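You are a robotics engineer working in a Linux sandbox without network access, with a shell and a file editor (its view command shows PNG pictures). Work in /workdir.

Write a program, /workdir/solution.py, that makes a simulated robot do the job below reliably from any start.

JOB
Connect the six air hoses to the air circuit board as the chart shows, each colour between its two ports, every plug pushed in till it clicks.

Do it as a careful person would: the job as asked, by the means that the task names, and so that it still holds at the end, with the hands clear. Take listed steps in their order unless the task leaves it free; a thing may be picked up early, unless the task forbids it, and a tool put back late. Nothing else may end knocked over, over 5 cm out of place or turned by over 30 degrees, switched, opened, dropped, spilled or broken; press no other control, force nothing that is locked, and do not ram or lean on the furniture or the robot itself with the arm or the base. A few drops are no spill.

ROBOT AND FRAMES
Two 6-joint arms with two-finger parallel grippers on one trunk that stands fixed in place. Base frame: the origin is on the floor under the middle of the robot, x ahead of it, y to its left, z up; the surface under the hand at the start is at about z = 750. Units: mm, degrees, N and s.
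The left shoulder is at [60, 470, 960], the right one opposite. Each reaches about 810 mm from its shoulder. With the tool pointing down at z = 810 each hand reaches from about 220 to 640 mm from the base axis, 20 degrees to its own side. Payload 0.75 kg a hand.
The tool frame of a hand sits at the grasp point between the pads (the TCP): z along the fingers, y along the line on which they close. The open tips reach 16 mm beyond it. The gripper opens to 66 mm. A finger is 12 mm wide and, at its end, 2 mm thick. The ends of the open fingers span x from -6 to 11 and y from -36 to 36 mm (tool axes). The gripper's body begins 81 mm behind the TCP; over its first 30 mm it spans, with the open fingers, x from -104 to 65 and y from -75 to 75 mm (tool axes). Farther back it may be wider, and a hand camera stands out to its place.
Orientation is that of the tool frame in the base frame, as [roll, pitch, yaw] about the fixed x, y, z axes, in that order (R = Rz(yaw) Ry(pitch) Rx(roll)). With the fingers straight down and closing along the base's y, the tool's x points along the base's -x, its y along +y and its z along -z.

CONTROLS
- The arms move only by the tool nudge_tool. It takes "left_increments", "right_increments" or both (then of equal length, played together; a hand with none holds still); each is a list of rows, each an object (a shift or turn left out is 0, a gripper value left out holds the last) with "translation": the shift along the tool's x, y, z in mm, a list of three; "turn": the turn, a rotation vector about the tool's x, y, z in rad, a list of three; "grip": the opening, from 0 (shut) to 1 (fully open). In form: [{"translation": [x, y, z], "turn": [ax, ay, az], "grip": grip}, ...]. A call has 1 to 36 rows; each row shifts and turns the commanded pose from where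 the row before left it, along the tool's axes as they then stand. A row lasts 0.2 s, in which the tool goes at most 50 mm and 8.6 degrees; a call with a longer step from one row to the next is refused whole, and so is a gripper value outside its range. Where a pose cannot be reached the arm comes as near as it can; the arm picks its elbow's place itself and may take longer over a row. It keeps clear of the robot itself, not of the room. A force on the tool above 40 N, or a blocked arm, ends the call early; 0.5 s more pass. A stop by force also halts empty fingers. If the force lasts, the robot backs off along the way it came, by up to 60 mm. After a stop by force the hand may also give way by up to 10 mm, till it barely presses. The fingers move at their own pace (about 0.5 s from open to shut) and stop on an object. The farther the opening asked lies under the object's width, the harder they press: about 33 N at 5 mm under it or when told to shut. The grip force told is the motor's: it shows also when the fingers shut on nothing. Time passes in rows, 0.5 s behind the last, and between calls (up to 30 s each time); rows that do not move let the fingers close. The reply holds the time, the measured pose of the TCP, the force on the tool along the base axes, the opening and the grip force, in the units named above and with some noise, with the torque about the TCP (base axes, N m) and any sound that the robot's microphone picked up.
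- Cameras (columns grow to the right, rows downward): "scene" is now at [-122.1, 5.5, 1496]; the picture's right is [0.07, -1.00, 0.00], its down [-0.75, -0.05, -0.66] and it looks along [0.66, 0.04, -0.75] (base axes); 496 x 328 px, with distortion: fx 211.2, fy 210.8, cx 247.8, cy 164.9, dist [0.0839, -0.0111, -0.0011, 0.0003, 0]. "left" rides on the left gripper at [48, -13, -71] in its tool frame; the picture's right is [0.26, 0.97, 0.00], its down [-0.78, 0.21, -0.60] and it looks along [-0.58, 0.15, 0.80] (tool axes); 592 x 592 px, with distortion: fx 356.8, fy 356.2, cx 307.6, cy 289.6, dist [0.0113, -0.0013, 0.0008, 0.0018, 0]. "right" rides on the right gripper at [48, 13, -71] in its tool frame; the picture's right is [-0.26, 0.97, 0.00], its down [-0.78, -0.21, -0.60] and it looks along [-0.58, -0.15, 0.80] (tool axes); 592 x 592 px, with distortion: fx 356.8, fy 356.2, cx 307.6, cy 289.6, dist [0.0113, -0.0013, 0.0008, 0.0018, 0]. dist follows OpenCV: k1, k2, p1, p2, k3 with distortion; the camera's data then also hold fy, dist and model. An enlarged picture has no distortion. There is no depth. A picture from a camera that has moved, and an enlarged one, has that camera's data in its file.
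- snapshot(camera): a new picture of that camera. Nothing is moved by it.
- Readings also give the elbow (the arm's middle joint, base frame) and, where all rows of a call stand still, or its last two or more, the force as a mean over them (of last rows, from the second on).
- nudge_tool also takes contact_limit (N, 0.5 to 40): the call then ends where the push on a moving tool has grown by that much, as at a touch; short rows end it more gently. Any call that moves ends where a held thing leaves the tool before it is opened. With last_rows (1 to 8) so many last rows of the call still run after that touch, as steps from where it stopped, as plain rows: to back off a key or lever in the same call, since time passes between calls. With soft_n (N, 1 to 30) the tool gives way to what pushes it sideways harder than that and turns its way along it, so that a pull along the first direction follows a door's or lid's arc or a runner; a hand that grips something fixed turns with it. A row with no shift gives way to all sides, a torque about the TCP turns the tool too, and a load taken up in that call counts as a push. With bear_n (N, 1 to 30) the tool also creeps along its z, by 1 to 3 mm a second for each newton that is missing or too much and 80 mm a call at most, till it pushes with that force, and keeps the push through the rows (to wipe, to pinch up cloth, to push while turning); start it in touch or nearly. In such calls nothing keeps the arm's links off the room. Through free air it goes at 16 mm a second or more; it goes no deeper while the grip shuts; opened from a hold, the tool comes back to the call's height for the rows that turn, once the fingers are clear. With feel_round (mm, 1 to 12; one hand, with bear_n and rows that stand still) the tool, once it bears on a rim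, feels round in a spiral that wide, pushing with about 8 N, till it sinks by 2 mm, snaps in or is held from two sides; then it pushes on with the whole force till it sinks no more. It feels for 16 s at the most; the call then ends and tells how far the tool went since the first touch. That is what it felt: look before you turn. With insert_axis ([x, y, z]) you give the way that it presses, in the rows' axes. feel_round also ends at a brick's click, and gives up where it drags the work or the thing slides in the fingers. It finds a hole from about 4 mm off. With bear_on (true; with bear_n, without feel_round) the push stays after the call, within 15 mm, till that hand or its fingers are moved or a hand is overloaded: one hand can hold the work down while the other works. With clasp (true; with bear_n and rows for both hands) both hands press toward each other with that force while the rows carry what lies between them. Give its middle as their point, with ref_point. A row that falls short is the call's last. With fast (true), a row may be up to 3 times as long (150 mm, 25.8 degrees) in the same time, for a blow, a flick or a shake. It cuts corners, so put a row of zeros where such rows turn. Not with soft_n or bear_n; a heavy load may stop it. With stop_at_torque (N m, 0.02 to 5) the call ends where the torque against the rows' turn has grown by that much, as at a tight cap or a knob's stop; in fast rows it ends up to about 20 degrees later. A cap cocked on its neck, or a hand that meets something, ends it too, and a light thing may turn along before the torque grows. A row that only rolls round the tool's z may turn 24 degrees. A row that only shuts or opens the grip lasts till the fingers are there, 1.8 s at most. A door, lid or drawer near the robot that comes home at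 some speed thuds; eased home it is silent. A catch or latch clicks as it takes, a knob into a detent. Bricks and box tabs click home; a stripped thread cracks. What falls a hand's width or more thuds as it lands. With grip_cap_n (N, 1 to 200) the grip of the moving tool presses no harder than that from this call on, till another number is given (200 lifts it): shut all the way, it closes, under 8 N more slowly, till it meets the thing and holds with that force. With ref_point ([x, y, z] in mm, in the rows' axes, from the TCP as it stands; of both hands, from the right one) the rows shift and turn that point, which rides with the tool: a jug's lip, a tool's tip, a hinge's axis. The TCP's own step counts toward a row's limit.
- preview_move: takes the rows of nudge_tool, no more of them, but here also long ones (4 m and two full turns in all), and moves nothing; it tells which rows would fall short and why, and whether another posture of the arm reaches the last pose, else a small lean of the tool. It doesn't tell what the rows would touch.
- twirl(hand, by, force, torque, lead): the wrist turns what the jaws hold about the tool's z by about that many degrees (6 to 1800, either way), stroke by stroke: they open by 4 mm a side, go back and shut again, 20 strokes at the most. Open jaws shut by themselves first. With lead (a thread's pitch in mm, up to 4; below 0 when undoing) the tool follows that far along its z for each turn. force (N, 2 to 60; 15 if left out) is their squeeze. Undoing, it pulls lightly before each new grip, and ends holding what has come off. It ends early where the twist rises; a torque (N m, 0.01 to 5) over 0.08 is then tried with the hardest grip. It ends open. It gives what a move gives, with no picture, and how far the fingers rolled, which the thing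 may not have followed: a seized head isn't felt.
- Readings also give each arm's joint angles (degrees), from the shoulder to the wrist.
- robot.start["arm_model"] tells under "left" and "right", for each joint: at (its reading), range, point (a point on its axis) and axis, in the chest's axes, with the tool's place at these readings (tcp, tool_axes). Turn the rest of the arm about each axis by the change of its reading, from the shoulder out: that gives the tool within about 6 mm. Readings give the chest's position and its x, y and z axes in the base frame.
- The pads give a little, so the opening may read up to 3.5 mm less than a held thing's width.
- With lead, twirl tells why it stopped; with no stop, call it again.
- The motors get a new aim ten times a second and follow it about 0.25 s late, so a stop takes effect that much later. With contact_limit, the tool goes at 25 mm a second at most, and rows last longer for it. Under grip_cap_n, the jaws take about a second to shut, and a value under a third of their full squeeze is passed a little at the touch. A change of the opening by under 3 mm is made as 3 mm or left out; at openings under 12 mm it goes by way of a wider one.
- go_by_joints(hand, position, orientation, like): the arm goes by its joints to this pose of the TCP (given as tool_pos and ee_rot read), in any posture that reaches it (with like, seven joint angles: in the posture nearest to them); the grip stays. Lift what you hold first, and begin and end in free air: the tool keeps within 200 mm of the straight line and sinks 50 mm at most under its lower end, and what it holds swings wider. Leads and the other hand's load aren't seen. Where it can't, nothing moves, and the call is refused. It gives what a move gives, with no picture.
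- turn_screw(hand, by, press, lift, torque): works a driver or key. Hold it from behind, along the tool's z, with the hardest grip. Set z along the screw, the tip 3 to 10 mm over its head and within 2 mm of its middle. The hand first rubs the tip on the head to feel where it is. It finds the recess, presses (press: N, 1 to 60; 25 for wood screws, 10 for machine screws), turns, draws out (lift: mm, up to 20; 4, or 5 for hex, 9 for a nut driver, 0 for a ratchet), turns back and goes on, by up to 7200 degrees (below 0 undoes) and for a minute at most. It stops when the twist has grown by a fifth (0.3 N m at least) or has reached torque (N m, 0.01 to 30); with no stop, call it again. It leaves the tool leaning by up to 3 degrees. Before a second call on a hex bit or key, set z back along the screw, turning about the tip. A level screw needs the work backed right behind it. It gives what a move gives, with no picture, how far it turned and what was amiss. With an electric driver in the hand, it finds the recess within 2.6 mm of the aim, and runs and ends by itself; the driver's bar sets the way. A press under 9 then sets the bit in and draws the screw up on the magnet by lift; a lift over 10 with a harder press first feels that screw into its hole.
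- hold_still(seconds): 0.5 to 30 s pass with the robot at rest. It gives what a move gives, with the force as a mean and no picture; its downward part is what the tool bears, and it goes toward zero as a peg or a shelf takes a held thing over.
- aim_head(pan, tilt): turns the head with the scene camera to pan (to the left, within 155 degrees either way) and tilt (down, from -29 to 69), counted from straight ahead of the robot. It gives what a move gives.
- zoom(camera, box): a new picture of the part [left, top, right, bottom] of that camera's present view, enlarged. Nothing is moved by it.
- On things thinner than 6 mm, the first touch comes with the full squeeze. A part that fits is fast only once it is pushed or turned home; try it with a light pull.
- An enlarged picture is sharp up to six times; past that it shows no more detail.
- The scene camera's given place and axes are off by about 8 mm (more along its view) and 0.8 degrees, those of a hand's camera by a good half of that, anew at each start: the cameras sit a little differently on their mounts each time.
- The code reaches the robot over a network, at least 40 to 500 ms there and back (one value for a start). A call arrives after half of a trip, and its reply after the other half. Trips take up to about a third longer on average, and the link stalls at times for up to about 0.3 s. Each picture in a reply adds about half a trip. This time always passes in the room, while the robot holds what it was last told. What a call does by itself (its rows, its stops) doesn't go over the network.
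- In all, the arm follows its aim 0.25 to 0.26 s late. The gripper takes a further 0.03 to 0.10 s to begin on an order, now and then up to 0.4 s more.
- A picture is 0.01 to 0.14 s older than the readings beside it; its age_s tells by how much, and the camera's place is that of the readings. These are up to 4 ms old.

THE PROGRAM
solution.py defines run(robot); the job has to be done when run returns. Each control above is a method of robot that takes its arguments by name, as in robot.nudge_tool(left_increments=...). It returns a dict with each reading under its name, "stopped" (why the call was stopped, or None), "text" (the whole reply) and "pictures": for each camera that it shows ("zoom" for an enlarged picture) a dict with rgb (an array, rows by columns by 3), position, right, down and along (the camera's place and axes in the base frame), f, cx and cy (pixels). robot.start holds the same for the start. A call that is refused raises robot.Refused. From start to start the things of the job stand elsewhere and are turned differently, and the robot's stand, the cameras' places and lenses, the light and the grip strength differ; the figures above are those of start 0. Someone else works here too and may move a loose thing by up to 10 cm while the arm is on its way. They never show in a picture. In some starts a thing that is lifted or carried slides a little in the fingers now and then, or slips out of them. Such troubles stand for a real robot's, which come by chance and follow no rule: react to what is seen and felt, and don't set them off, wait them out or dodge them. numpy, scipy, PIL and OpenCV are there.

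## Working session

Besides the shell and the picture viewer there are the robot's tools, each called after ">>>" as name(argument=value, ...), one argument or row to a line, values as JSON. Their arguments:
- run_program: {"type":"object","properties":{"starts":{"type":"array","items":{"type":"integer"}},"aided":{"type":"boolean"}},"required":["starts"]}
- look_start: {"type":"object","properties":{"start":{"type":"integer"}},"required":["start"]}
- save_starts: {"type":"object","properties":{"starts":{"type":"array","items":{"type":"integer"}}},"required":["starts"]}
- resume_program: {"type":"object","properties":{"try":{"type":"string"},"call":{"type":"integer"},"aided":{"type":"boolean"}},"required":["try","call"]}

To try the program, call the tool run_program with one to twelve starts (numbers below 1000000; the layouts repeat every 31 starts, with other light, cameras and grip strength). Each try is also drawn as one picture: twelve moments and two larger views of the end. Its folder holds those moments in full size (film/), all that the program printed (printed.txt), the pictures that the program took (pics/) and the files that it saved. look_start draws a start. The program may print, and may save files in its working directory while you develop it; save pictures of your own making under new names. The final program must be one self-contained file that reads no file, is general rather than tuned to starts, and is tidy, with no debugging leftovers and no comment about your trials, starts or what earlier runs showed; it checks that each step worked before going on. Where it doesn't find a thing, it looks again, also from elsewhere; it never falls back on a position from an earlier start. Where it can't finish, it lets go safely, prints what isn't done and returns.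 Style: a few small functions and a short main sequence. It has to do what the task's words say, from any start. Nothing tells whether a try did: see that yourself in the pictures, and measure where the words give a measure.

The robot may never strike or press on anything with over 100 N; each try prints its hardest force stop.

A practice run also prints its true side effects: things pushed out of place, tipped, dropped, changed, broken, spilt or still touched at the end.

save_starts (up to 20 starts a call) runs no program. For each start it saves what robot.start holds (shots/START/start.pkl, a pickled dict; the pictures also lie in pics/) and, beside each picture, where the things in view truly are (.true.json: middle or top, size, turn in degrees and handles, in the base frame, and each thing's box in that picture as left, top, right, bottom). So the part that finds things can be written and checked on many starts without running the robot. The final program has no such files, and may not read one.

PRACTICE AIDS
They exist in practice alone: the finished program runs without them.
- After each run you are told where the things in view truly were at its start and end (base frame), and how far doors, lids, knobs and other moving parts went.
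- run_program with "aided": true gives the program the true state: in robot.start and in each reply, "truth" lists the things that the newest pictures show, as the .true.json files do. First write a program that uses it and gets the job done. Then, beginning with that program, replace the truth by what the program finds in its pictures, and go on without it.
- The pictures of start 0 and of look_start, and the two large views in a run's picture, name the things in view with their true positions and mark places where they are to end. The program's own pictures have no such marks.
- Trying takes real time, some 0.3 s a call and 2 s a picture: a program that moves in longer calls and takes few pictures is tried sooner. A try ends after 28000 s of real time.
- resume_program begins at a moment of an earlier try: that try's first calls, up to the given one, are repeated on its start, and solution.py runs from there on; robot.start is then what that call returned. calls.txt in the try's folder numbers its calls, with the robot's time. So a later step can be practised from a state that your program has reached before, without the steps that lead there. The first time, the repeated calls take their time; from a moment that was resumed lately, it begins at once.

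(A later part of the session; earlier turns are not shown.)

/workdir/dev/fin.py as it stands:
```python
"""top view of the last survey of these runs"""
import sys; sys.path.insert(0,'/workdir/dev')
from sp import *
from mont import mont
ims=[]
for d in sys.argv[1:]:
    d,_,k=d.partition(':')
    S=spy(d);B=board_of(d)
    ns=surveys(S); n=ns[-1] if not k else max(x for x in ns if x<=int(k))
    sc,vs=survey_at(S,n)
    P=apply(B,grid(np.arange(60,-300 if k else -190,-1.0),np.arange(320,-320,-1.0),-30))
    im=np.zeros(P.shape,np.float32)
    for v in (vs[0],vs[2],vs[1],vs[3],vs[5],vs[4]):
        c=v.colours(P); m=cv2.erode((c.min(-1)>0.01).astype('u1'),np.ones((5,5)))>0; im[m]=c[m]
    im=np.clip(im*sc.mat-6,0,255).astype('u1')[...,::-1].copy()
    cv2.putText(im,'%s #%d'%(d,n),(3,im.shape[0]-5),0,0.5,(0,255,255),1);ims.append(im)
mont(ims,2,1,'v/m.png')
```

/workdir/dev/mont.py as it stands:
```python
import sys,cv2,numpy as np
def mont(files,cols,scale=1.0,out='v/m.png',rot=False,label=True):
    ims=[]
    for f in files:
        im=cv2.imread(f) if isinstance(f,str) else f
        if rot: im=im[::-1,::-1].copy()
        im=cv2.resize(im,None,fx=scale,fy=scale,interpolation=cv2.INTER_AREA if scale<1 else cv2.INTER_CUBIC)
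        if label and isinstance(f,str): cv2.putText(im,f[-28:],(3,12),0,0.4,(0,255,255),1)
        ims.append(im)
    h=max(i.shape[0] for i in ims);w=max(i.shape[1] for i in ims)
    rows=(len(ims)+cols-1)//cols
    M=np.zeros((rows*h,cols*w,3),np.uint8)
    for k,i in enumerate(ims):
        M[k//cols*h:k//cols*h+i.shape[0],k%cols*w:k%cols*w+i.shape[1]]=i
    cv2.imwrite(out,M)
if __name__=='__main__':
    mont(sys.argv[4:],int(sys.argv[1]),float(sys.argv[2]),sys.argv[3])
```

>>> run_program(
  starts=[8,7,9,11,13,14,16,17],
  aided=true,
)

```text
start 8: the program ran to its end; ended at 763 s after 672 calls; force stops 1, the hardest at 40 N; side effects: none; picture: runs/042_start8/film.png
truly, at the start (base frame, mm): green air hose middle [379.0, 318.0, 753.0]; green hose plug middle [317.0, 214.0, 756.0], turned -150.0 degrees; orange air hose middle [293.0, -55.0, 755.0]; orange hose plug middle [310.0, 64.0, 756.0], turned -114.0 degrees; orange hose plug middle [259.0, -171.0, 756.0], turned 179.0 degrees; red air hose middle [286.0, -20.0, 753.0]; red hose plug middle [248.0, 131.0, 756.0], turned 173.0 degrees; red hose plug middle [329.0, -170.0, 756.0], turned 162.0 degrees; black air hose middle [515.0, 252.0, 753.0]; black hose plug middle [522.0, 373.0, 756.0], turned -177.0 degrees; black hose plug middle [508.0, 132.0, 756.0], turned -123.0 degrees; blue air hose middle [474.0, -73.0, 753.0]; blue hose plug middle [423.0, 101.0, 756.0], turned -70.0 degrees; blue hose plug middle [523.0, -247.0, 756.0], turned -166.0 degrees; yellow air hose middle [436.0, 75.0, 753.0]; yellow hose plug middle [424.0, 216.0, 756.0], turned 6.0 degrees
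truly, at the end (base frame, mm): green air hose middle [483.0, 26.0, 782.0]; green hose plug middle [547.0, 61.0, 792.0], turned -93.0 degrees; green hose plug middle [547.0, 6.0, 792.0], turned 86.0 degrees; orange air hose middle [479.0, -148.0, 788.0]; orange hose plug middle [547.0, -120.0, 792.0], turned -92.0 degrees; orange hose plug middle [547.0, -174.0, 792.0], turned -90.0 degrees; red air hose middle [468.0, -151.0, 782.0]; red hose plug middle [547.0, -78.0, 792.0], turned -81.0 degrees; red hose plug middle [547.0, -216.0, 792.0], turned -53.0 degrees; black air hose middle [479.0, 265.0, 785.0]; blue air hose middle [462.0, 58.0, 777.0]; blue hose plug middle [547.0, 158.0, 792.0], turned -92.0 degrees; blue hose plug middle [547.0, -36.0, 792.0], turned -89.0 degrees; yellow air hose middle [471.0, 150.0, 784.0]; yellow hose plug middle [547.0, 103.0, 792.0], turned -89.0 degrees; red sample lipstick middle [368.0, -389.0, 789.0], turned -90.0 degrees
All six hoses are connected.

start 7: the program ran to its end; ended at 763 s after 698 calls; force stops 0; side effects: none; picture: runs/042_start7/film.png
truly, at the start (base frame, mm): green air hose middle [261.0, 236.0, 753.0]; green hose plug middle [211.0, 346.0, 756.0], turned -150.0 degrees; green hose plug middle [310.0, 125.0, 756.0], turned -96.0 degrees; orange air hose middle [302.0, -141.0, 753.0]; orange hose plug middle [279.0, -22.0, 756.0], turned 10.0 degrees; orange hose plug middle [328.0, -259.0, 756.0], turned -168.0 degrees; red air hose middle [262.0, -27.0, 753.0]; red hose plug middle [254.0, 129.0, 756.0], turned 174.0 degrees; red hose plug middle [272.0, -182.0, 756.0], turned 170.0 degrees; black air hose middle [415.0, 228.0, 753.0]; black hose plug middle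 [419.0, 348.0, 756.0], turned -175.0 degrees; black hose plug middle [410.0, 107.0, 756.0], turned -122.0 degrees; blue air hose middle [444.0, -143.0, 753.0]; blue hose plug middle [439.0, 38.0, 756.0], turned -179.0 degrees; blue hose plug middle [450.0, -323.0, 756.0], turned -180.0 degrees; yellow air hose middle [468.0, 91.0, 753.0]
truly, at the end (base frame, mm): green air hose middle [429.0, -16.0, 788.0]; green hose plug middle [497.0, -43.0, 792.0], turned 86.0 degrees; orange air hose middle [429.0, -199.0, 787.0]; orange hose plug middle [497.0, -169.0, 792.0], turned -86.0 degrees; orange hose plug middle [497.0, -224.0, 792.0], turned -20.0 degrees; red air hose middle [418.0, -200.0, 782.0]; red hose plug middle [497.0, -128.0, 792.0], turned 111.0 degrees; red hose plug middle [497.0, -266.0, 792.0], turned 97.0 degrees; black air hose middle [430.0, 213.0, 786.0]; blue air hose middle [412.0, 8.0, 778.0]; blue hose plug middle [497.0, 108.0, 792.0], turned -92.0 degrees; blue hose plug middle [497.0, -86.0, 792.0], turned -173.0 degrees; yellow air hose middle [422.0, 100.0, 780.0]; yellow hose plug middle [497.0, 53.0, 792.0], turned -88.0 degrees; red sample lipstick middle [318.0, -439.0, 789.0], turned -90.0 degrees; purple sample lipstick middle [374.0, -439.0, 789.0], turned -90.0 degrees
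All six hoses are connected.

start 9: the program ran to its end; ended at 814 s after 739 calls; force stops 0; side effects: none; picture: runs/042_start9/film.png
truly, at the start (base frame, mm): green air hose middle [244.0, 295.0, 753.0]; green hose plug middle [221.0, 414.0, 756.0], turned -163.0 degrees; green hose plug middle [266.0, 176.0, 756.0], turned -109.0 degrees; orange air hose middle [230.0, -77.0, 753.0]; orange hose plug middle [238.0, 44.0, 756.0], turned -15.0 degrees; orange hose plug middle [221.0, -197.0, 756.0], turned 180.0 degrees; red air hose middle [290.0, 13.0, 753.0]; red hose plug middle [308.0, 168.0, 756.0], turned 170.0 degrees; red hose plug middle [271.0, -142.0, 756.0], turned 135.0 degrees; black air hose middle [332.0, 206.0, 753.0]; black hose plug middle [323.0, 326.0, 756.0], turned -169.0 degrees; black hose plug middle [340.0, 85.0, 756.0], turned -117.0 degrees; blue air hose middle [389.0, -55.0, 753.0]; blue hose plug middle [371.0, 125.0, 756.0], turned -175.0 degrees; blue hose plug middle [407.0, -235.0, 756.0], turned -176.0 degrees; yellow air hose middle [464.0, 160.0, 753.0]
truly, at the end (base frame, mm): green air hose middle [429.0, 35.0, 787.0]; green hose plug middle [497.0, 6.0, 792.0], turned 91.0 degrees; orange air hose middle [429.0, -149.0, 787.0]; orange hose plug middle [497.0, -120.0, 792.0], turned -131.0 degrees; orange hose plug middle [497.0, -174.0, 792.0], turned -86.0 degrees; red air hose middle [418.0, -151.0, 783.0]; red hose plug middle [497.0, -78.0, 792.0], turned -92.0 degrees; red hose plug middle [497.0, -216.0, 792.0], turned -86.0 degrees; black air hose middle [430.0, 263.0, 787.0]; blue air hose middle [412.0, 57.0, 778.0]; blue hose plug middle [497.0, 157.0, 792.0], turned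 -91.0 degrees; blue hose plug middle [497.0, -36.0, 792.0], turned -70.0 degrees; yellow air hose middle [422.0, 149.0, 781.0]; yellow hose plug middle [497.0, 103.0, 792.0], turned -89.0 degrees; red sample lipstick middle [318.0, -389.0, 789.0], turned -90.0 degrees; yellow sample lipstick middle [346.0, -445.0, 789.0], turned -90.0 degrees
All six hoses are connected.

start 11: the program ran to its end; ended at 880 s after 748 calls; force stops 2, the hardest at 40 N; side effects: none; picture: runs/042_start11/film.png
truly, at the start (base frame, mm): green air hose middle [258.0, 131.0, 753.0]; green hose plug middle [260.0, 252.0, 756.0], turned -174.0 degrees; green hose plug middle [256.0, 10.0, 756.0], turned -121.0 degrees; orange hose plug middle [217.0, -332.0, 756.0], turned -174.0 degrees; red air hose middle [295.0, -161.0, 753.0]; red hose plug middle [291.0, -5.0, 756.0], turned 178.0 degrees; red hose plug middle [298.0, -317.0, 756.0], turned 158.0 degrees; black air hose middle [362.0, 115.0, 753.0]; black hose plug middle [394.0, 232.0, 756.0], turned 171.0 degrees; black hose plug middle [329.0, -2.0, 756.0], turned -135.0 degrees; blue air hose middle [413.0, -174.0, 753.0]; blue hose plug middle [368.0, 1.0, 756.0], turned -166.0 degrees; blue hose plug middle [457.0, -349.0, 756.0], turned -167.0 degrees; yellow air hose middle [442.0, -65.0, 753.0]; yellow hose plug middle [420.0, 74.0, 756.0], turned 11.0 degrees; yellow hose plug middle [462.0, -205.0, 756.0], turned -172.0 degrees
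truly, at the end (base frame, mm): green air hose middle [429.0, -117.0, 786.0]; green hose plug middle [497.0, -144.0, 792.0], turned -41.0 degrees; orange air hose middle [429.0, -299.0, 787.0]; orange hose plug middle [497.0, -270.0, 792.0], turned -99.0 degrees; orange hose plug middle [497.0, -324.0, 792.0], turned -106.0 degrees; red air hose middle [418.0, -301.0, 782.0]; red hose plug middle [497.0, -228.0, 792.0], turned 90.0 degrees; red hose plug middle [497.0, -366.0, 792.0], turned 93.0 degrees; black air hose middle [430.0, 112.0, 786.0]; black hose plug middle [497.0, 146.0, 792.0], turned -72.0 degrees; black hose plug middle [497.0, 91.0, 792.0], turned -95.0 degrees; blue air hose middle [410.0, -92.0, 779.0]; blue hose plug middle [497.0, 7.0, 792.0], turned -92.0 degrees; blue hose plug middle [495.0, -185.0, 792.0], turned 93.0 degrees; yellow air hose middle [422.0, -1.0, 782.0]; yellow hose plug middle [497.0, 50.0, 792.0], turned 91.0 degrees
All six hoses are connected.

start 13: the program ran to its end; ended at 1659 s after 1257 calls; force stops 2, the hardest at 45 N; side effects: none; picture: runs/042_start13/film.png
truly, at the start (base frame, mm): green air hose middle [303.0, 343.0, 753.0]; green hose plug middle [308.0, 464.0, 756.0], turned -175.0 degrees; green hose plug middle [297.0, 222.0, 756.0], turned -81.0 degrees; orange air hose middle [342.0, -75.0, 753.0]; orange hose plug middle [332.0, 46.0, 756.0], turned -6.0 degrees; orange hose plug middle [351.0, -196.0, 756.0], turned -171.0 degrees; red air hose middle [308.0, -15.0, 753.0]; red hose plug middle [302.0, 141.0, 756.0], turned 179.0 degrees; red hose plug middle [313.0, -171.0, 756.0], turned 159.0 degrees; black air hose middle [264.0, 188.0, 753.0]; black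 hose plug middle [288.0, 307.0, 756.0], turned -18.0 degrees; black hose plug middle [239.0, 70.0, 756.0], turned -147.0 degrees; blue air hose middle [416.0, 58.0, 753.0]; blue hose plug middle [367.0, 233.0, 756.0], turned -165.0 degrees; blue hose plug middle [464.0, -116.0, 756.0], turned -166.0 degrees; yellow air hose middle [465.0, 103.0, 753.0]
truly, at the end (base frame, mm): green air hose middle [402.0, 103.0, 767.0]; green hose plug middle [341.0, 20.0, 757.0], turned -22.0 degrees; orange air hose middle [429.0, -99.0, 786.0]; orange hose plug middle [497.0, -70.0, 792.0], turned -55.0 degrees; orange hose plug middle [497.0, -124.0, 792.0], turned 106.0 degrees; red air hose middle [418.0, -101.0, 783.0]; red hose plug middle [497.0, -166.0, 792.0], turned 36.0 degrees; black air hose middle [430.0, 312.0, 787.0]; black hose plug middle [497.0, 346.0, 792.0], turned 142.0 degrees; blue air hose middle [413.0, 109.0, 774.0]; yellow air hose middle [423.0, 198.0, 779.0]; yellow sample lipstick middle [346.0, -395.0, 789.0], turned -90.0 degrees; green sample lipstick middle [290.0, -395.0, 789.0], turned -90.0 degrees; red sample lipstick middle [318.0, -339.0, 789.0], turned -90.0 degrees; purple sample lipstick middle [374.0, -339.0, 789.0], turned -90.0 degrees; pink sample lipstick middle [402.0, -395.0, 789.0], turned -90.0 degrees
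Not done: no plug has clicked in X

start 14: the program ran to its end; ended at 929 s after 741 calls; force stops 1, the hardest at 40 N; side effects: none; picture: runs/042_start14/film.png
truly, at the start (base frame, mm): green air hose middle [240.0, 74.0, 753.0]; green hose plug middle [281.0, 188.0, 756.0], turned 167.0 degrees; orange air hose middle [252.0, -98.0, 753.0]; orange hose plug middle [252.0, 23.0, 756.0], turned -11.0 degrees; orange hose plug middle [250.0, -219.0, 756.0], turned -177.0 degrees; red air hose middle [343.0, -220.0, 753.0]; red hose plug middle [304.0, -69.0, 756.0], turned -169.0 degrees; red hose plug middle [380.0, -372.0, 756.0], turned 176.0 degrees; black air hose middle [368.0, 205.0, 753.0]; black hose plug middle [404.0, 320.0, 756.0], turned 168.0 degrees; black hose plug middle [330.0, 90.0, 756.0], turned -173.0 degrees; blue air hose middle [361.0, -32.0, 753.0]; blue hose plug middle [366.0, 149.0, 756.0], turned 178.0 degrees; blue hose plug middle [355.0, -213.0, 756.0], turned 177.0 degrees; yellow air hose middle [437.0, 59.0, 753.0]; yellow hose plug middle [461.0, 198.0, 756.0], turned -7.0 degrees
truly, at the end (base frame, mm): green air hose middle [431.0, -74.0, 784.0]; green hose plug middle [497.0, -39.0, 792.0], turned -89.0 degrees; green hose plug middle [497.0, -93.0, 792.0], turned 88.0 degrees; orange air hose middle [429.0, -248.0, 788.0]; orange hose plug middle [497.0, -219.0, 792.0], turned 144.0 degrees; orange hose plug middle [497.0, -274.0, 792.0], turned -62.0 degrees; red air hose middle [418.0, -251.0, 782.0]; red hose plug middle [497.0, -178.0, 792.0], turned 179.0 degrees; red hose plug middle [497.0, -316.0, 792.0], turned 95.0 degrees; black air hose middle [430.0, 162.0, 786.0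]; black hose plug middle [497.0, 196.0, 792.0], turned -81.0 degrees; black hose plug middle [497.0, 141.0, 792.0], turned -47.0 degrees; blue air hose middle [413.0, -43.0, 777.0]; blue hose plug middle [497.0, -136.0, 792.0], turned 25.0 degrees; yellow air hose middle [423.0, 49.0, 778.0]; yellow hose plug middle [497.0, 99.0, 792.0], turned 101.0 degrees
All six hoses are connected.

start 16: the program ran to its end; ended at 750 s after 687 calls; force stops 3, the hardest at 40 N; side effects: none; picture: runs/042_start16/film.png
truly, at the start (base frame, mm): green air hose middle [265.0, 241.0, 753.0]; green hose plug middle [252.0, 361.0, 756.0], turned -168.0 degrees; green hose plug middle [276.0, 120.0, 756.0], turned -114.0 degrees; orange air hose middle [310.0, -3.0, 753.0]; orange hose plug middle [316.0, 118.0, 756.0], turned -14.0 degrees; orange hose plug middle [303.0, -124.0, 756.0], turned -179.0 degrees; red air hose middle [364.0, -28.0, 753.0]; red hose plug middle [360.0, 128.0, 756.0], turned 178.0 degrees; red hose plug middle [367.0, -184.0, 756.0], turned 158.0 degrees; black air hose middle [508.0, 276.0, 753.0]; black hose plug middle [487.0, 395.0, 756.0], turned -164.0 degrees; black hose plug middle [528.0, 157.0, 756.0], turned -110.0 degrees; blue air hose middle [438.0, -65.0, 753.0]; blue hose plug middle [425.0, 116.0, 756.0], turned -176.0 degrees; blue hose plug middle [452.0, -245.0, 756.0], turned -177.0 degrees; yellow air hose middle [465.0, 65.0, 753.0]
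truly, at the end (base frame, mm): green air hose middle [481.0, 27.0, 783.0]; green hose plug middle [547.0, 61.0, 792.0], turned -91.0 degrees; green hose plug middle [547.0, 7.0, 792.0], turned -79.0 degrees; orange air hose middle [479.0, -148.0, 787.0]; orange hose plug middle [547.0, -119.0, 792.0], turned -80.0 degrees; orange hose plug middle [547.0, -174.0, 792.0], turned -21.0 degrees; red air hose middle [467.0, -151.0, 783.0]; red hose plug middle [546.0, -78.0, 792.0], turned -92.0 degrees; red hose plug middle [547.0, -216.0, 792.0], turned -68.0 degrees; black air hose middle [479.0, 265.0, 787.0]; black hose plug middle [546.0, 296.0, 792.0], turned 178.0 degrees; black hose plug middle [547.0, 242.0, 792.0], turned -90.0 degrees; blue air hose middle [462.0, 56.0, 778.0]; blue hose plug middle [546.0, 158.0, 792.0], turned -91.0 degrees; blue hose plug middle [547.0, -36.0, 792.0], turned -89.0 degrees; yellow air hose middle [472.0, 149.0, 782.0]
All six hoses are connected.

start 17: the program ran to its end; ended at 1145 s after 862 calls; force stops 3, the hardest at 40 N; side effects: none; picture: runs/042_start17/film.png
truly, at the start (base frame, mm): green air hose middle [297.0, 176.0, 753.0]; green hose plug middle [330.0, 293.0, 756.0], turned 171.0 degrees; green hose plug middle [264.0, 60.0, 756.0], turned -136.0 degrees; orange air hose middle [332.0, -224.0, 753.0]; orange hose plug middle [368.0, -109.0, 756.0], turned -28.0 degrees; orange hose plug middle [296.0, -340.0, 756.0], turned 167.0 degrees; red air hose middle [284.0, -69.0, 753.0]; red hose plug middle [322.0, 83.0, 756.0], turned 163.0 degrees; red hose plug middle [245.0, -220.0, 756.0], turned 143.0 degrees; black air hose middle [449.0, 111.0, 753.0]; black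 hose plug middle [445.0, 232.0, 756.0], turned -179.0 degrees; black hose plug middle [455.0, -10.0, 756.0], turned 179.0 degrees; blue air hose middle [442.0, -52.0, 753.0]; blue hose plug middle [422.0, 128.0, 756.0], turned -180.0 degrees; blue hose plug middle [465.0, -231.0, 756.0], turned -179.0 degrees; yellow air hose middle [504.0, 33.0, 753.0]
truly, at the end (base frame, mm): green air hose middle [479.0, -71.0, 786.0]; green hose plug middle [547.0, -39.0, 792.0], turned -89.0 degrees; green hose plug middle [547.0, -94.0, 792.0], turned -89.0 degrees; orange air hose middle [479.0, -249.0, 786.0]; orange hose plug middle [547.0, -220.0, 792.0], turned -79.0 degrees; orange hose plug middle [547.0, -274.0, 792.0], turned -129.0 degrees; red air hose middle [468.0, -251.0, 783.0]; red hose plug middle [547.0, -178.0, 792.0], turned -92.0 degrees; red hose plug middle [547.0, -316.0, 792.0], turned -75.0 degrees; black air hose middle [479.0, 163.0, 787.0]; black hose plug middle [547.0, 196.0, 792.0], turned -76.0 degrees; black hose plug middle [547.0, 141.0, 792.0], turned -88.0 degrees; blue air hose middle [463.0, -42.0, 775.0]; blue hose plug middle [547.0, 58.0, 792.0], turned -93.0 degrees; blue hose plug middle [547.0, -136.0, 792.0], turned 156.0 degrees; yellow air hose middle [490.0, 38.0, 790.0]
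All six hoses are connected.
```

```bash
cd /workdir; cp -r src /tmp/src_042; python3 dev/dg.py 042 9 | cut -c1-420; python3 dev/sw.py 042; python3 dev/fin.py $(ls -d runs/042* | cut -c6-)
```

```text
== 042_start11 13 steps All six hoses are connected.
#155 t=180 yellow IN right cost 6.7 [468.5 -200.5] -80 tilt 15 roll 0 10 seated 2 failed 0
       #158 look (([0.6, -2.3, -3. ]), 51) (([0.7, -2.6, -3. ]), 51) | #164 down 12 [-3. -5.9 19.3] [-22.6, -8.3, 22.6]
#176 t=210 yellow 2 right cost 8.3 [425. 76.6] 96 tilt 35 roll -10 20 seated 2 failed 1
       #179 look (([-0.1, 0.2, 1.5]), 45) | #188 down -2 [0.3 0.1 3.1] [-6.2, -6.5, 7.1] | #190 width 10.8 | #196 held [0.7 0.5 -1.5 0.6 0.4] 0.92 0.74 | #209 enter [-4.9 -1.6 1.1] [-1.7 -1.2 -0.2] [-1.6 0.1 -1.6] | #222 enter [-3.9 0.4 -1.6] [-0.6 -0. -1.9] [6.8 1.7 -2.6] | #231 push 16:0.4 18:2.9 20:5.2 True pull -0.2
#295 t=352 black G left cost 0.0 [398.2 234.7] 72 tilt 25 roll 0 0 seated 4 failed 1
       #298 look (([1.2, 0.3, 1.5]), 34) | #308 down -6 [-1.1 -4.1 0.7] [3.2, -4.4, 19.6] | #310 width 10.9 | #316 held [0.8 0.5 3.4 -2.5 0.9] 0.89 0.82 | #329 enter [-4.3 -0. 1. ] [-0.7 0.3 1.1] [-0.5 0. 0.5] | #342 enter [-2.7 -1.4 0.7] [-0.9 -0.5 -0.7] [-0.7 -0.6 -0.6] | #346 held [0. -0.3 1.4 -3.6 -0.6] 0.92 0.79 | #359 enter [-4.6 0.1 -0.6] [1.8 0.1 0.1] [10.6 -0.1 -0.1]
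#486 t=572 red A right cost 1.5 [297.7 -183.5] 96 tilt 25 roll 0 0 seated 7 failed 1
       #489 look (([2.3, 1.5, 3. ]), 64) | #498 down -2 [0.6 -1.4 3. ] [-7.1, -17.4, 24.1] | #500 STOP the force on the tool | #502 width 10.9 | #508 held [-2.2 0.6 -0.3 2.3 0.6] 0.91 0.74 | #521 enter [-4. 1.1 -0.3] [1.5 0.5 0.1] [5.4 0.9 0.1] | #528 push 16:0.3 18:0.8 20:4.8 True pull -0.2
#694 t=815 orange B right cost 1.1 [280.6 -244.5] 148 tilt 25 roll 0 0 seated 11 failed 1
       #697 look (([1.7, -1.2, -1.5]), 68) | #706 down -2 [-0.6 -1.2 2.3] [-8.4, -6.2, 18.9] | #708 STOP the force on the tool | #710 width 10.9 | #716 held [0.3 0.6 0.8 0.6 0.5] 0.92 0.77 | #729 enter [-4.3 1.2 0.8] [0.8 0.1 0.9] [6.2 0.6 0.7] | #734 push 16:1.8 18:4.6 True pull -0.2
== 042_start13 37 steps Not done: no plug has clicked in X
#306 t=367 orange B right cost 4.0 [324.6 3.2] 115 tilt 25 roll 0 0 seated 5 failed 0
       #309 look (([-1.7, 2.5, 1.5]), 53) | #319 down -6 [-0.9 -0.8 -1.7] [-8.1, -14.9, 13.6] | #321 width 10.9 | #327 held [2.7 0.2 -0. 1.5 0. ] 0.89 0.77 | #340 enter [-4.9 -0.2 -0.6] [0.1 -0.1 1.2] [4.4 -0.1 1.2] | #363 push 16:0.1 18:0.3 20:0.5 22:1.0 24:1.6 26:2.1 28:3.2 31:3.5 False pull -0.0 | #371 held [-2. -0.5 -0.2 -0.7 -1. ] 0.91 0.69 | #384 enter [-4. -0.3 0.4] [0. -0.1 -0.1] [6.2 -0.1 -0.2]
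#514 t=606 black G left cost 2.1 [290.7 294.9] 75 tilt 15 roll 0 0 seated 8 failed 0
       #517 look (([3.9, 2.4, 1.5]), 29) | #526 down -2 [0.1 -0.9 3.8] [-7.9, 4.5, 27.4] | #528 STOP the force on the tool | #530 width 11.1 | #536 held [-2.2 0.4 -0.4 1.2 0.9] 0.91 0.9 | #549 enter [-5.1 -0.2 -1.7] [2.4 0.1 0. ] [7.6 0. -0.1] | #552 push 16:3.1 True pull -0.3
#671 t=792 green X left cost 10.1 [328.6 213.6] 94 tilt 15 roll -30 0 seated 11 failed 0
       #674 look (([3.2, 1.9, 4.5]), 62) (([3.3, 1.8, 4.5]), 64) | #682 down 2 [-0.5 0.3 10.8] [-20.4, 9.4, 30.9]
#694 t=827 green X left cost 10.7 [328.6 213.6] 94 tilt 25 roll -30 0 seated 11 failed 1
       #697 look (([4.1, 1.7, 4.5]), 60) (([3.8, 1.9, 4.5]), 60) | #705 down 2 [-1.6 -1.1 10. ] [-14.5, 7.1, 22.4]
#717 t=861 green X left cost 10.0 [328.6 213.6] 94 tilt 15 roll -30 0 seated 11 failed 2
       #720 look (([3.9, 0.9, 3. ]), 65) | #728 down 2 [0.5 -0.7 10.2] [-19.2, 15.4, 29.5]
#740 t=895 green X left cost 10.7 [328.6 213.6] 94 tilt 25 roll -30 0 seated 11 failed 3
       #743 look (([4. , 1.6, 4.5]), 56) | #751 down 2 [0.3 -0.5 10.4] [-18.2, 14.2, 25.4]
#763 t=929 green X left cost 9.9 [328.6 213.6] 94 tilt 15 roll -30 0 seated 11 failed 4
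       #766 look (([3.9, 1.8, 4.5]), 64) | #774 down 2 [1.4 -0.8 10.3] [-20.3, 13.4, 29.7] | #775 STOP the force on the tool
#788 t=965 green X left cost 12.6 [328.6 213.6] 94 tilt 35 roll -30 0 seated 11 failed 5
       #791 look (([4.5, 1.5, 1.5]), 55) | #799 down 2 [-0.4 0.1 11.3] [-18.9, 13.5, 26.2]
#811 t=999 green X left cost 10.7 [328.6 213.6] 94 tilt 25 roll -30 0 seated 11 failed 6
       #814 look (([3.9, 3. , 6. ]), 62) (([3.8, 3. , 6. ]), 62) | #822 down 2 [-0.8 -0.2 10.5] [-15.8, 11.2, 23.7]
#834 t=1033 green X left cost 10.0 [328.6 213.6] 94 tilt 15 roll -30 0 seated 11 failed 7
       #837 look (([3.5, 1.8, 4.5]), 65) (([3.4, 1.7, 4.5]), 64) | #845 down 2 [-0.3 -0.4 10.3] [-19.6, 14.8, 25.9]
#857 t=1068 green X left cost 12.7 [328.6 213.6] 94 tilt 35 roll -30 0 seated 11 failed 8
       #860 look (([4. , 2.5, 6. ]), 51) | #868 down 2 [-0.5 -0.6 10.6] [-16.5, 10.4, 24.4]
#880 t=1102 green X left cost 10.8 [328.6 213.6] 94 tilt 25 roll -30 0 seated 11 failed 9
       #883 look (([4. , 0.7, -0. ]), 60) (([3.3, 3.1, 6. ]), 60) | #891 down 2 [1.8 0.3 11.1] [-18.7, 13.7, 26.4]
#903 t=1136 green X left cost 10.0 [328.6 213.6] 94 tilt 15 roll -30 0 seated 11 failed 10
       #906 look (([3.5, 1.4, 4.5]), 64) (([3.8, 1.6, 4.5]), 64) | #914 down 2 [-0.8 0. 10.5] [-20.4, 14.4, 27.4]
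#926 t=1170 green X left cost 12.7 [328.6 213.6] 94 tilt 35 roll -30 0 seated 11 failed 11
       #929 look (([3.5, 1.5, 1.5]), 55) | #937 down 2 [-2.4 -0.3 10.7] [-15.6, 9.5, 21.9]
#949 t=1205 green X left cost 10.8 [328.6 213.6] 94 tilt 25 roll -30 0 seated 11 failed 12
       #952 look (([3.5, 2.3, 4.5]), 58) (([3.4, 1.7, 1.5]), 58) | #960 down 2 [-1.3 -0.4 10.7] [-14.2, 3.4, 26.2]
#972 t=1240 green X left cost 10.0 [328.6 213.6] 94 tilt 15 roll -30 0 seated 11 failed 13
       #975 look (([3. , 2.1, 4.5]), 63) (([2.9, 2.1, 4.5]), 63) | #983 down 2 [-1. -0.8 9.9] [-18.6, 12.2, 27.8]
#995 t=1274 green X left cost 12.7 [328.8 213.6] 94 tilt 35 roll -30 0 seated 11 failed 14
       #998 look (([3.9, 1.9, 1.5]), 55) | #1006 down 2 [0.5 0.7 11.7] [-17.6, 9.4, 23.1]
#1018 t=1308 green X left cost 10.8 [328.6 213.6] 94 tilt 25 roll -30 0 seated 11 failed 15
       #1021 look (([3.5, 2.7, 6. ]), 61) (([3.9, 0.4, -0. ]), 61) | #1029 down 2 [-0.6 -0.6 10.6] [-17.3, 9.8, 25.9]
#1041 t=1341 green X left cost 10.0 [328.6 213.6] 94 tilt 15 roll -30 0 seated 11 failed 16
       #1044 look (([3.5, 1.8, 4.5]), 67) (([3.4, 0.8, 3. ]), 69) | #1052 down 2 [-2.1 -0.8 10.1] [-17.1, 7.9, 26.3]
#1064 t=1375 green X left cost 12.7 [328.6 213.6] 94 tilt 35 roll -30 0 seated 11 failed 17
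       #1067 look (([4. , 1.2, 1.5]), 55) | #1075 down 2 [0.1 0.2 11.1] [-18.4, 12.2, 27.8]
#1087 t=1408 green X left cost 10.7 [328.6 213.6] 94 tilt 25 roll -30 0 seated 11 failed 18
       #1090 look (([3.5, 2.7, 6. ]), 58) (([3.8, 1.9, 4.5]), 57) | #1098 down 2 [-0.4 -1.4 9.9] [-15.7, 8.4, 21.5]
#1110 t=1442 green X left cost 10.0 [328.6 213.6] 94 tilt 15 roll -30 0 seated 11 failed 19
       #1113 look (([3.8, 1.6, 4.5]), 63) | #1121 down 2 [-0.6 -1.5 9.6] [-17.7, 13.8, 25.9]
#1133 t=1477 green X left cost 12.8 [328.6 213.6] 94 tilt 35 roll -30 0 seated 11 failed 20
       #1136 look (([4. , 1.5, 1.5]), 56) | #1144 down 2 [-0.5 -1.6 10.4] [-15.0, 12.3, 25.5]
#1156 t=1510 green X left cost 10.7 [328.6 213.6] 94 tilt 25 roll -30 0 seated 11 failed 21
       #1159 look (([4. , 0.9, 1.5]), 60) | #1167 down 2 [0.3 -0.5 10.8] [-20.3, 14.3, 28.8]
#1179 t=1544 green X left cost 10.1 [328.6 213.6] 94 tilt 15 roll -30 0 seated 11 failed 22
       #1182 look (([3.9, 0.9, 3. ]), 66) | #1190 down 2 [-0.8 -0.1 10.7] [-19.7, 11.5, 28.6]
#1202 t=1579 green X left cost 12.7 [328.6 213.6] 94 tilt 35 roll -30 0 seated 11 failed 23
       #1205 look (([4.4, 1.3, 1.5]), 55) | #1213 down 2 [-0.3 -0.7 10.6] [-14.3, 11.1, 22.5]
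#1225 t=1613 green X left cost 18.9 [328.6 213.6] 94 tilt -15 roll 0 RELAY REV seated 11 failed 24
       #1228 look (([-1. , 3.1, 4.5]), 92) | #1237 down -2 [-0.4 -0.7 3.2] [-11.2, 13.7, 25.9] | #1239 width 10.9
#1257 t=1657 green X left cost 1.0 [342.9 8.3] -114 tilt 25 roll 0 0 seated 11 failed 25
       
== 042_start14 12 steps All six hoses are connected.
#92 t=113 yellow IN left cost 1.7 [378.4 -76.9] -66 tilt 25 roll 0 -10 seated 1 failed 0
       #95 look (([-0.3, -0.6, 0. ]), 71) | #105 down -6 [2.5 1.3 0.2] [-7.6, 13.1, 8.6] | #107 width 10.9 | #113 held [-2.6 -0.2 0.5 0.9 -0.1] 0.94 0.84 | #126 enter [-1.8 -1.2 2.5] [-1. 1.9 -2.3] [-1.1 1.2 -2. ] | #139 enter [-5.5 0.6 -0.8] [1.7 -0.1 -1.6] [6.8 0. -1.6] | #145 push 16:0.3 18:4.2 True pull -0.5
#210 t=266 black 1 left cost 0.5 [266.5 126.6] -150 tilt 25 roll 0 0 seated 3 failed 0
       #213 look (([1.8, 0.2, -0. ]), 36) | #223 down -6 [-0.3 0.2 -0.3] [-5.3, 9.1, 15.1] | #225 width 10.9 | #231 held [1.3 -0.4 0.6 1.6 -0.3] 0.88 0.73 | #244 enter [-3. -0.8 -0.3] [-1.5 -2.2 -0.2] [-1.4 -2.1 -0.1] | #257 enter [-4.2 -0.3 -0.7] [0.1 0.1 -0.9] [6.1 0.1 -0.9] | #268 push 16:0.3 18:1.7 20:2.6 22:2.9 24:4.7 True pull -0.1
#332 t=423 red A right cost 1.7 [302.2 -118.9] 92 tilt 25 roll 0 0 seated 5 failed 0
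       #335 look (([-0.4, 2.5, 1.5]), 58) (([-0. , 2.8, 3. ]), 59) | #345 down -6 [-1.1 -0.8 1.3] [-8.5, -17.4, 26.0] | #347 STOP the force on the tool | #349 width 10.9 | #355 held [2. 0.3 1.4 -1.8 -0.1] 0.92 0.68 | #368 enter [-3. -1.3 0.4] [0.5 0.5 0.9] [5.9 0.6 0.7] | #373 push 16:0.2 18:3.8 True pull -0.2
#653 t=818 green X left cost 7.2 [252.6 -49. ] -176 tilt 25 roll 10 -30 seated 11 failed 0
       #656 look (([-1.9, 1.1, 1.5]), 75) | #666 down -6 [-2.1 3.2 0.1] [-6.6, 16.0, 10.4] | #668 width 10.5 | #674 held [5.5 -0.2 -1.7 0.5 0. ] 0.82 0.63 | #687 enter [-3.6 1.2 -1.9] [-0.5 -3.9 1.7] [-0.3 -3.7 1.6] | #700 enter [-4.3 0. 0. ] [-0.3 -0.9 -1.3] [-0.4 -0.9 -0.5] | #704 held [-0.3 0.1 0.8 -1. 0.2] 0.81 0.6 | #717 enter [-4.1 -0.2 -0. ] [2.4 0.3 0.4] [7.1 -0.3 -0.1]
== 042_start16 12 steps All six hoses are connected.
#140 t=155 yellow 2 left cost 2.5 [441.5 210.5] 96 tilt 25 roll 0 0 seated 2 failed 0
       #143 look (([1.2, 4. , 3. ]), 67) | #152 down -2 [-1.7 -0.6 1.8] [-8.3, 6.3, 8.6] | #154 width 11.0 | #160 held [2. 0.4 0.2 0.4 1.2] 0.91 0.7 | #173 STOP the force on the tool | #174 enter [-3.2 0.2 -0.6] [4. 0.1 0.6] [6.2 -0.1 -0.5] | #181 push 16:0.2 18:0.4 20:4.8 True pull 0.0
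#195 t=218 yellow IN left cost 4.0 [442.1 25.1] -66 tilt 25 roll 0 0 seated 3 failed 0
       #198 look (([0. , -3.9, 0. ]), 65) | #207 down -2 [0.9 0.3 3.7] [-8.0, 9.7, 10.6] | #209 width 11.0 | #215 held [-1.9 -0.3 -1.8 1.5 -0.4] 0.93 0.8 | #228 enter [-3.2 -1.3 0.7] [-1.4 -2.5 1.2] [-1.4 -3. 0.8] | #241 enter [-3.9 0.2 0.5] [0.2 -0.6 -1.7] [5.6 -0.8 -2.1] | #246 push 16:1.0 18:5.1 True pull -0.2
#625 t=683 green X left cost 2.7 [309.6 30.7] -165 tilt 25 roll 0 -20 seated 11 failed 0
       #628 look (([3.9, -0.6, 1.5]), 74) | #637 down -2 [-1.5 0.9 2.9] [-8.2, 12.0, 9.3] | #639 width 11.0 | #645 held [0.9 -0. 1.5 -0.6 0.1] 0.9 0.74 | #658 STOP the force on the tool | #659 enter [-4.7 -0. -0.2] [1.7 0.1 0.1] [6.3 -0.3 -1.5] | #665 STOP the force on the tool | #673 push 16:-0.0 18:0.5 20:0.8 22:5.7 True pull -0.1
== 042_start17 16 steps All six hoses are connected.
#40 t=45 yellow 2 left cost 5.7 [515.7 179.5] 83 tilt 25 roll -10 0 seated 0 failed 0
       #43 look (([0.5, 1.2, 1.5]), 61) | #52 down -2 [0.2 -1.1 3.7] [-12.6, 10.3, 11.6] | #54 width 10.9 | #60 held [-1.1 0.2 -1.1 0.5 0.4] 0.84 0.7 | #73 enter [-3.5 0. 0.7] [-1.7 0.6 -1.7] [5.3 -0.1 1.6] | #80 STOP the force on the tool | #83 push 16:1.2 18:3.4 20:3.7 22:4.2 True pull -0.1
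#202 t=266 black 1 left cost 4.0 [432.2 56.4] -72 tilt 25 roll 0 0 seated 3 failed 0
       #205 look (([0.5, -0.9, 0. ]), 37) | #214 down -2 [1.3 1.9 2.1] [-7.4, 11.3, 8.5] | #216 width 10.9 | #222 held [2.8 -1.4 5.8 -5.7 -2. ] 0.71 0.6 | #224 heard: pop | #235 enter [-2.4 2.2 -1.4] [-2.2 0. -0.5] [-1.1 0.1 -0.4] | #247 enter [-2.2 -1.1 0.8] [-0.5 -1.7 -0.6] [14.1 1.4 5.9] | #253 held [-7.7 1.1 -3. -9.8 1.8] 0.79 0.64
#727 t=961 green OUT left cost 8.9 [329.7 298.2] 72 tilt 35 roll 0 -20 seated 10 failed 1
       #730 look (([4.5, 1. , 1.5]), 61) | #739 down -2 [-0. -0.1 2.9] [-7.9, 5.7, 16.6] | #741 width 10.9 | #747 held [-3.6 0.3 2.5 -4. 0.7] 0.86 0.67 | #759 STOP the force on the tool | #760 enter [-3.9 -0.1 0.2] [0.9 -0.5 0.4] [8.2 -0.6 0.4] | #764 push 16:2.6 True pull -0.1
#778 t=1027 green X right cost 9.8 [328. -117.] -149 tilt 25 roll -20 SKEW 0 seated 11 failed 1
       #781 look (([-2. , -1.6, 1.5]), 68) | #790 down -2 [1. -0.8 7.7] [-12.4, -17.7, 18.2] | #792 width 10.6 | #798 held [0.2 -1.7 -7.8 2.2 -3.4] 0.82 0.72
== 042_start7 12 steps All six hoses are connected.
#298 t=332 black 1 left cost 0.0 [329.3 89.4] -110 tilt 25 roll 0 0 seated 5 failed 0
       #301 look (([3.6, -2. , -1.5]), 38) | #311 down -6 [-0.3 0.7 0.7] [-6.9, 11.2, 17.1] | #313 width 10.9 | #319 held [-0.9 -0.1 1.1 0.7 -0.1] 0.93 0.81 | #332 enter [-4.5 -0.1 0.2] [-1.4 -1.8 0.4] [-1.3 -1.5 -0.3] | #345 enter [-3.9 0.9 0.3] [-1.6 -1.9 -0.9] [-1.2 -1.7 -0.2] | #349 held [-0.2 0.1 0.5 -1.2 0.1] 0.94 0.81 | #362 enter [-3.2 -1. 0.7] [2.3 0.3 0.3] [6.4 0.5 0.2]
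== 042_start8 12 steps All six hoses are connected.
#394 t=451 green X left cost 4.6 [312.6 87. ] 165 tilt 25 roll 0 -20 seated 7 failed 0
       #397 look (([2.6, -2.1, -0. ]), 72) | #406 down -2 [-1. 0.8 4. ] [-2.3, 3.9, 10.4] | #408 width 10.8 | #414 held [-0.3 0.1 -0.6 0. -0.4] 0.73 0.59 | #427 enter [-4.2 0.1 -0.2] [1.4 -0.1 -0.2] [6.3 -0.8 -0.9] | #428 STOP the force on the tool | #440 push 16:-0.1 18:0.2 20:0.3 22:4.5 True pull 0.0
#557 t=637 red DOWN right cost 1.6 [327.2 -173.8] -78 tilt 25 roll 0 0 seated 10 failed 0
       #560 look (([0.2, -2.5, -3. ]), 75) | #569 down -2 [-1.1 0.7 1.3] [-5.1, -7.0, 10.6] | #571 width 10.8 | #577 held [1.3 0.2 0.4 0.2 -0.2] 0.94 0.74 | #590 enter [-3.3 0.9 0.6] [-1.9 -0.9 -0.8] [-1.5 -0.6 -0.8] | #603 enter [-4.4 0.2 -0.3] [1.4 0.2 -0.4] [6.2 0. -0.9] | #608 push 16:1.9 18:4.0 True pull -0.3
== 042_start9 12 steps All six hoses are connected.
#40 t=38 yellow 2 left cost 3.9 [459. 298.5] 87 tilt 25 roll -10 0 seated 0 failed 0
       #43 look (([-1.6, 1.9, 3. ]), 63) | #52 down -2 [-0.4 -0.5 4.7] [-17.8, 8.8, 18.8] | #54 width 10.9 | #60 held [1.5 0. -2.1 0.5 0.3] 0.92 0.7 | #73 enter [-4.6 -0.1 -0.6] [-1.2 -0.3 0.1] [-0.6 -0.4 -0.7] | #86 enter [-4.1 -0.8 -0.4] [1.4 0.3 -0.1] [6.6 -0.2 -0.4] | #91 push 16:1.0 18:4.7 True pull -0.2
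#157 t=176 blue P right cost 4.7 [403.3 -235.9] -83 tilt 25 roll 0 0 seated 2 failed 0
       #160 look (([-0.7, -2.7, -3. ]), 76) | #169 down -2 [-0.1 0.7 2.1] [0.8, 0.4, 14.2] | #171 width 10.9 | #177 held [0.2 0. 0.3 0.1 -0.4] 0.87 0.74 | #190 enter [-3. 0.4 -0.9] [-0.5 -1.3 0.3] [-0.1 -0.9 -0. ] | #203 enter [-3.7 0.5 1.2] [-0.1 -1. -0.2] [6. 0.6 -0.9] | #211 push 16:0.8 18:1.8 20:5.9 True pull -0.1
#539 t=602 green OUT right cost 4.5 [289.6 106.7] 134 tilt 35 roll -10 20 seated 9 failed 0
       #542 look (([3.4, -1. , 1.5]), 62) | #551 down -2 [-0.4 -2.7 4.6] [-8.7, -17.3, 10.1] | #553 width 10.9 | #559 held [-2.1 0.4 -2. 0.2 0.5] 0.84 0.66 | #572 enter [-4.1 0.5 -1.1] [-0.4 -1.5 0.1] [-0.2 -0.1 -0.9] | #585 enter [-4. 1.2 1.2] [-0.2 -0. -0.1] [0. 0.4 -1.6] | #590 held [-0.4 -0.6 1.8 -4. -1.2] 0.83 0.7 | #603 enter [-4.1 0.6 -0.2] [1.9 1.2 0.4] [6.3 1.1 0.9]
042_start11 edge -307 blu>P t-147 | yel>IN t-91 | bla>G t-223 | red>DOWN t-221 | gre>X t-238 | ora>UP t-238
042_start13 edge -302 blu>3 t-69 | ora>UP t-183 | red>DOWN t-207 | bla>G t-231 gre+180,+21(x-20) gre+126,+98(x-85) | gre>OUT t-182 | gre>X t-182 | gre>X t-182 | gre>X t-182 | gre>X t-182 | gre>X t-182 | gre>X t-182 | gre>X t-182 | gre>X t-182 | gre>X t-182 | gre>X t-182 | gre>X t-182 | gre>X t-182 | gre>X t-182 | gre>X t-182 | gre>X t-182 | gre>X t-182 | gre>X t-182 | gre>X t-182 | gre>X t-182 | gre>X t-182 | gre>X t-182 | gre>X t-182 | gre>X t-182 | gre>X t-182 | gre>X t-166
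042_start14 edge -293 bla>G t-221 | red>DOWN t-190 | blu>P t-136 | ora>UP t-224 | gre>OUT t-239
042_start16 edge -346 bla>G t-66 | yel>2 blu-21,-4(x-147) | yel>IN blu-19,+25(x-166) blu-3,+30(x-107) | blu>P t-190 | red>DOWN t-203 | ora>UP t-223 | gre>OUT t-239
042_start17 edge -351 bla>G t-124 blu-22,-5(x-158) | bla>1 t-187 blu+5,+24(x-152) blu-5,+19(x-95) | blu>P t-156 | ora>UP t-205 | red>DOWN t-237 | gre>OUT t-225 | gre>X t-196
042_start7 edge -296 yel>2 t-45 | blu>P t-89 | bla>G t-163 | ora>UP t-212 | gre>X t-214 | red>DOWN t-242
042_start8 edge -352 bla>G t-102 | blu>P t-142 | gre>OUT t-246 | ora>UP t-219 | red>DOWN t-266
042_start9 edge -299 yel>2 blu-14,-3(x-148) | blu>P t-141 | bla>G t-182 | red>DOWN t-218 | gre>X t-214 | ora>UP t-225
```

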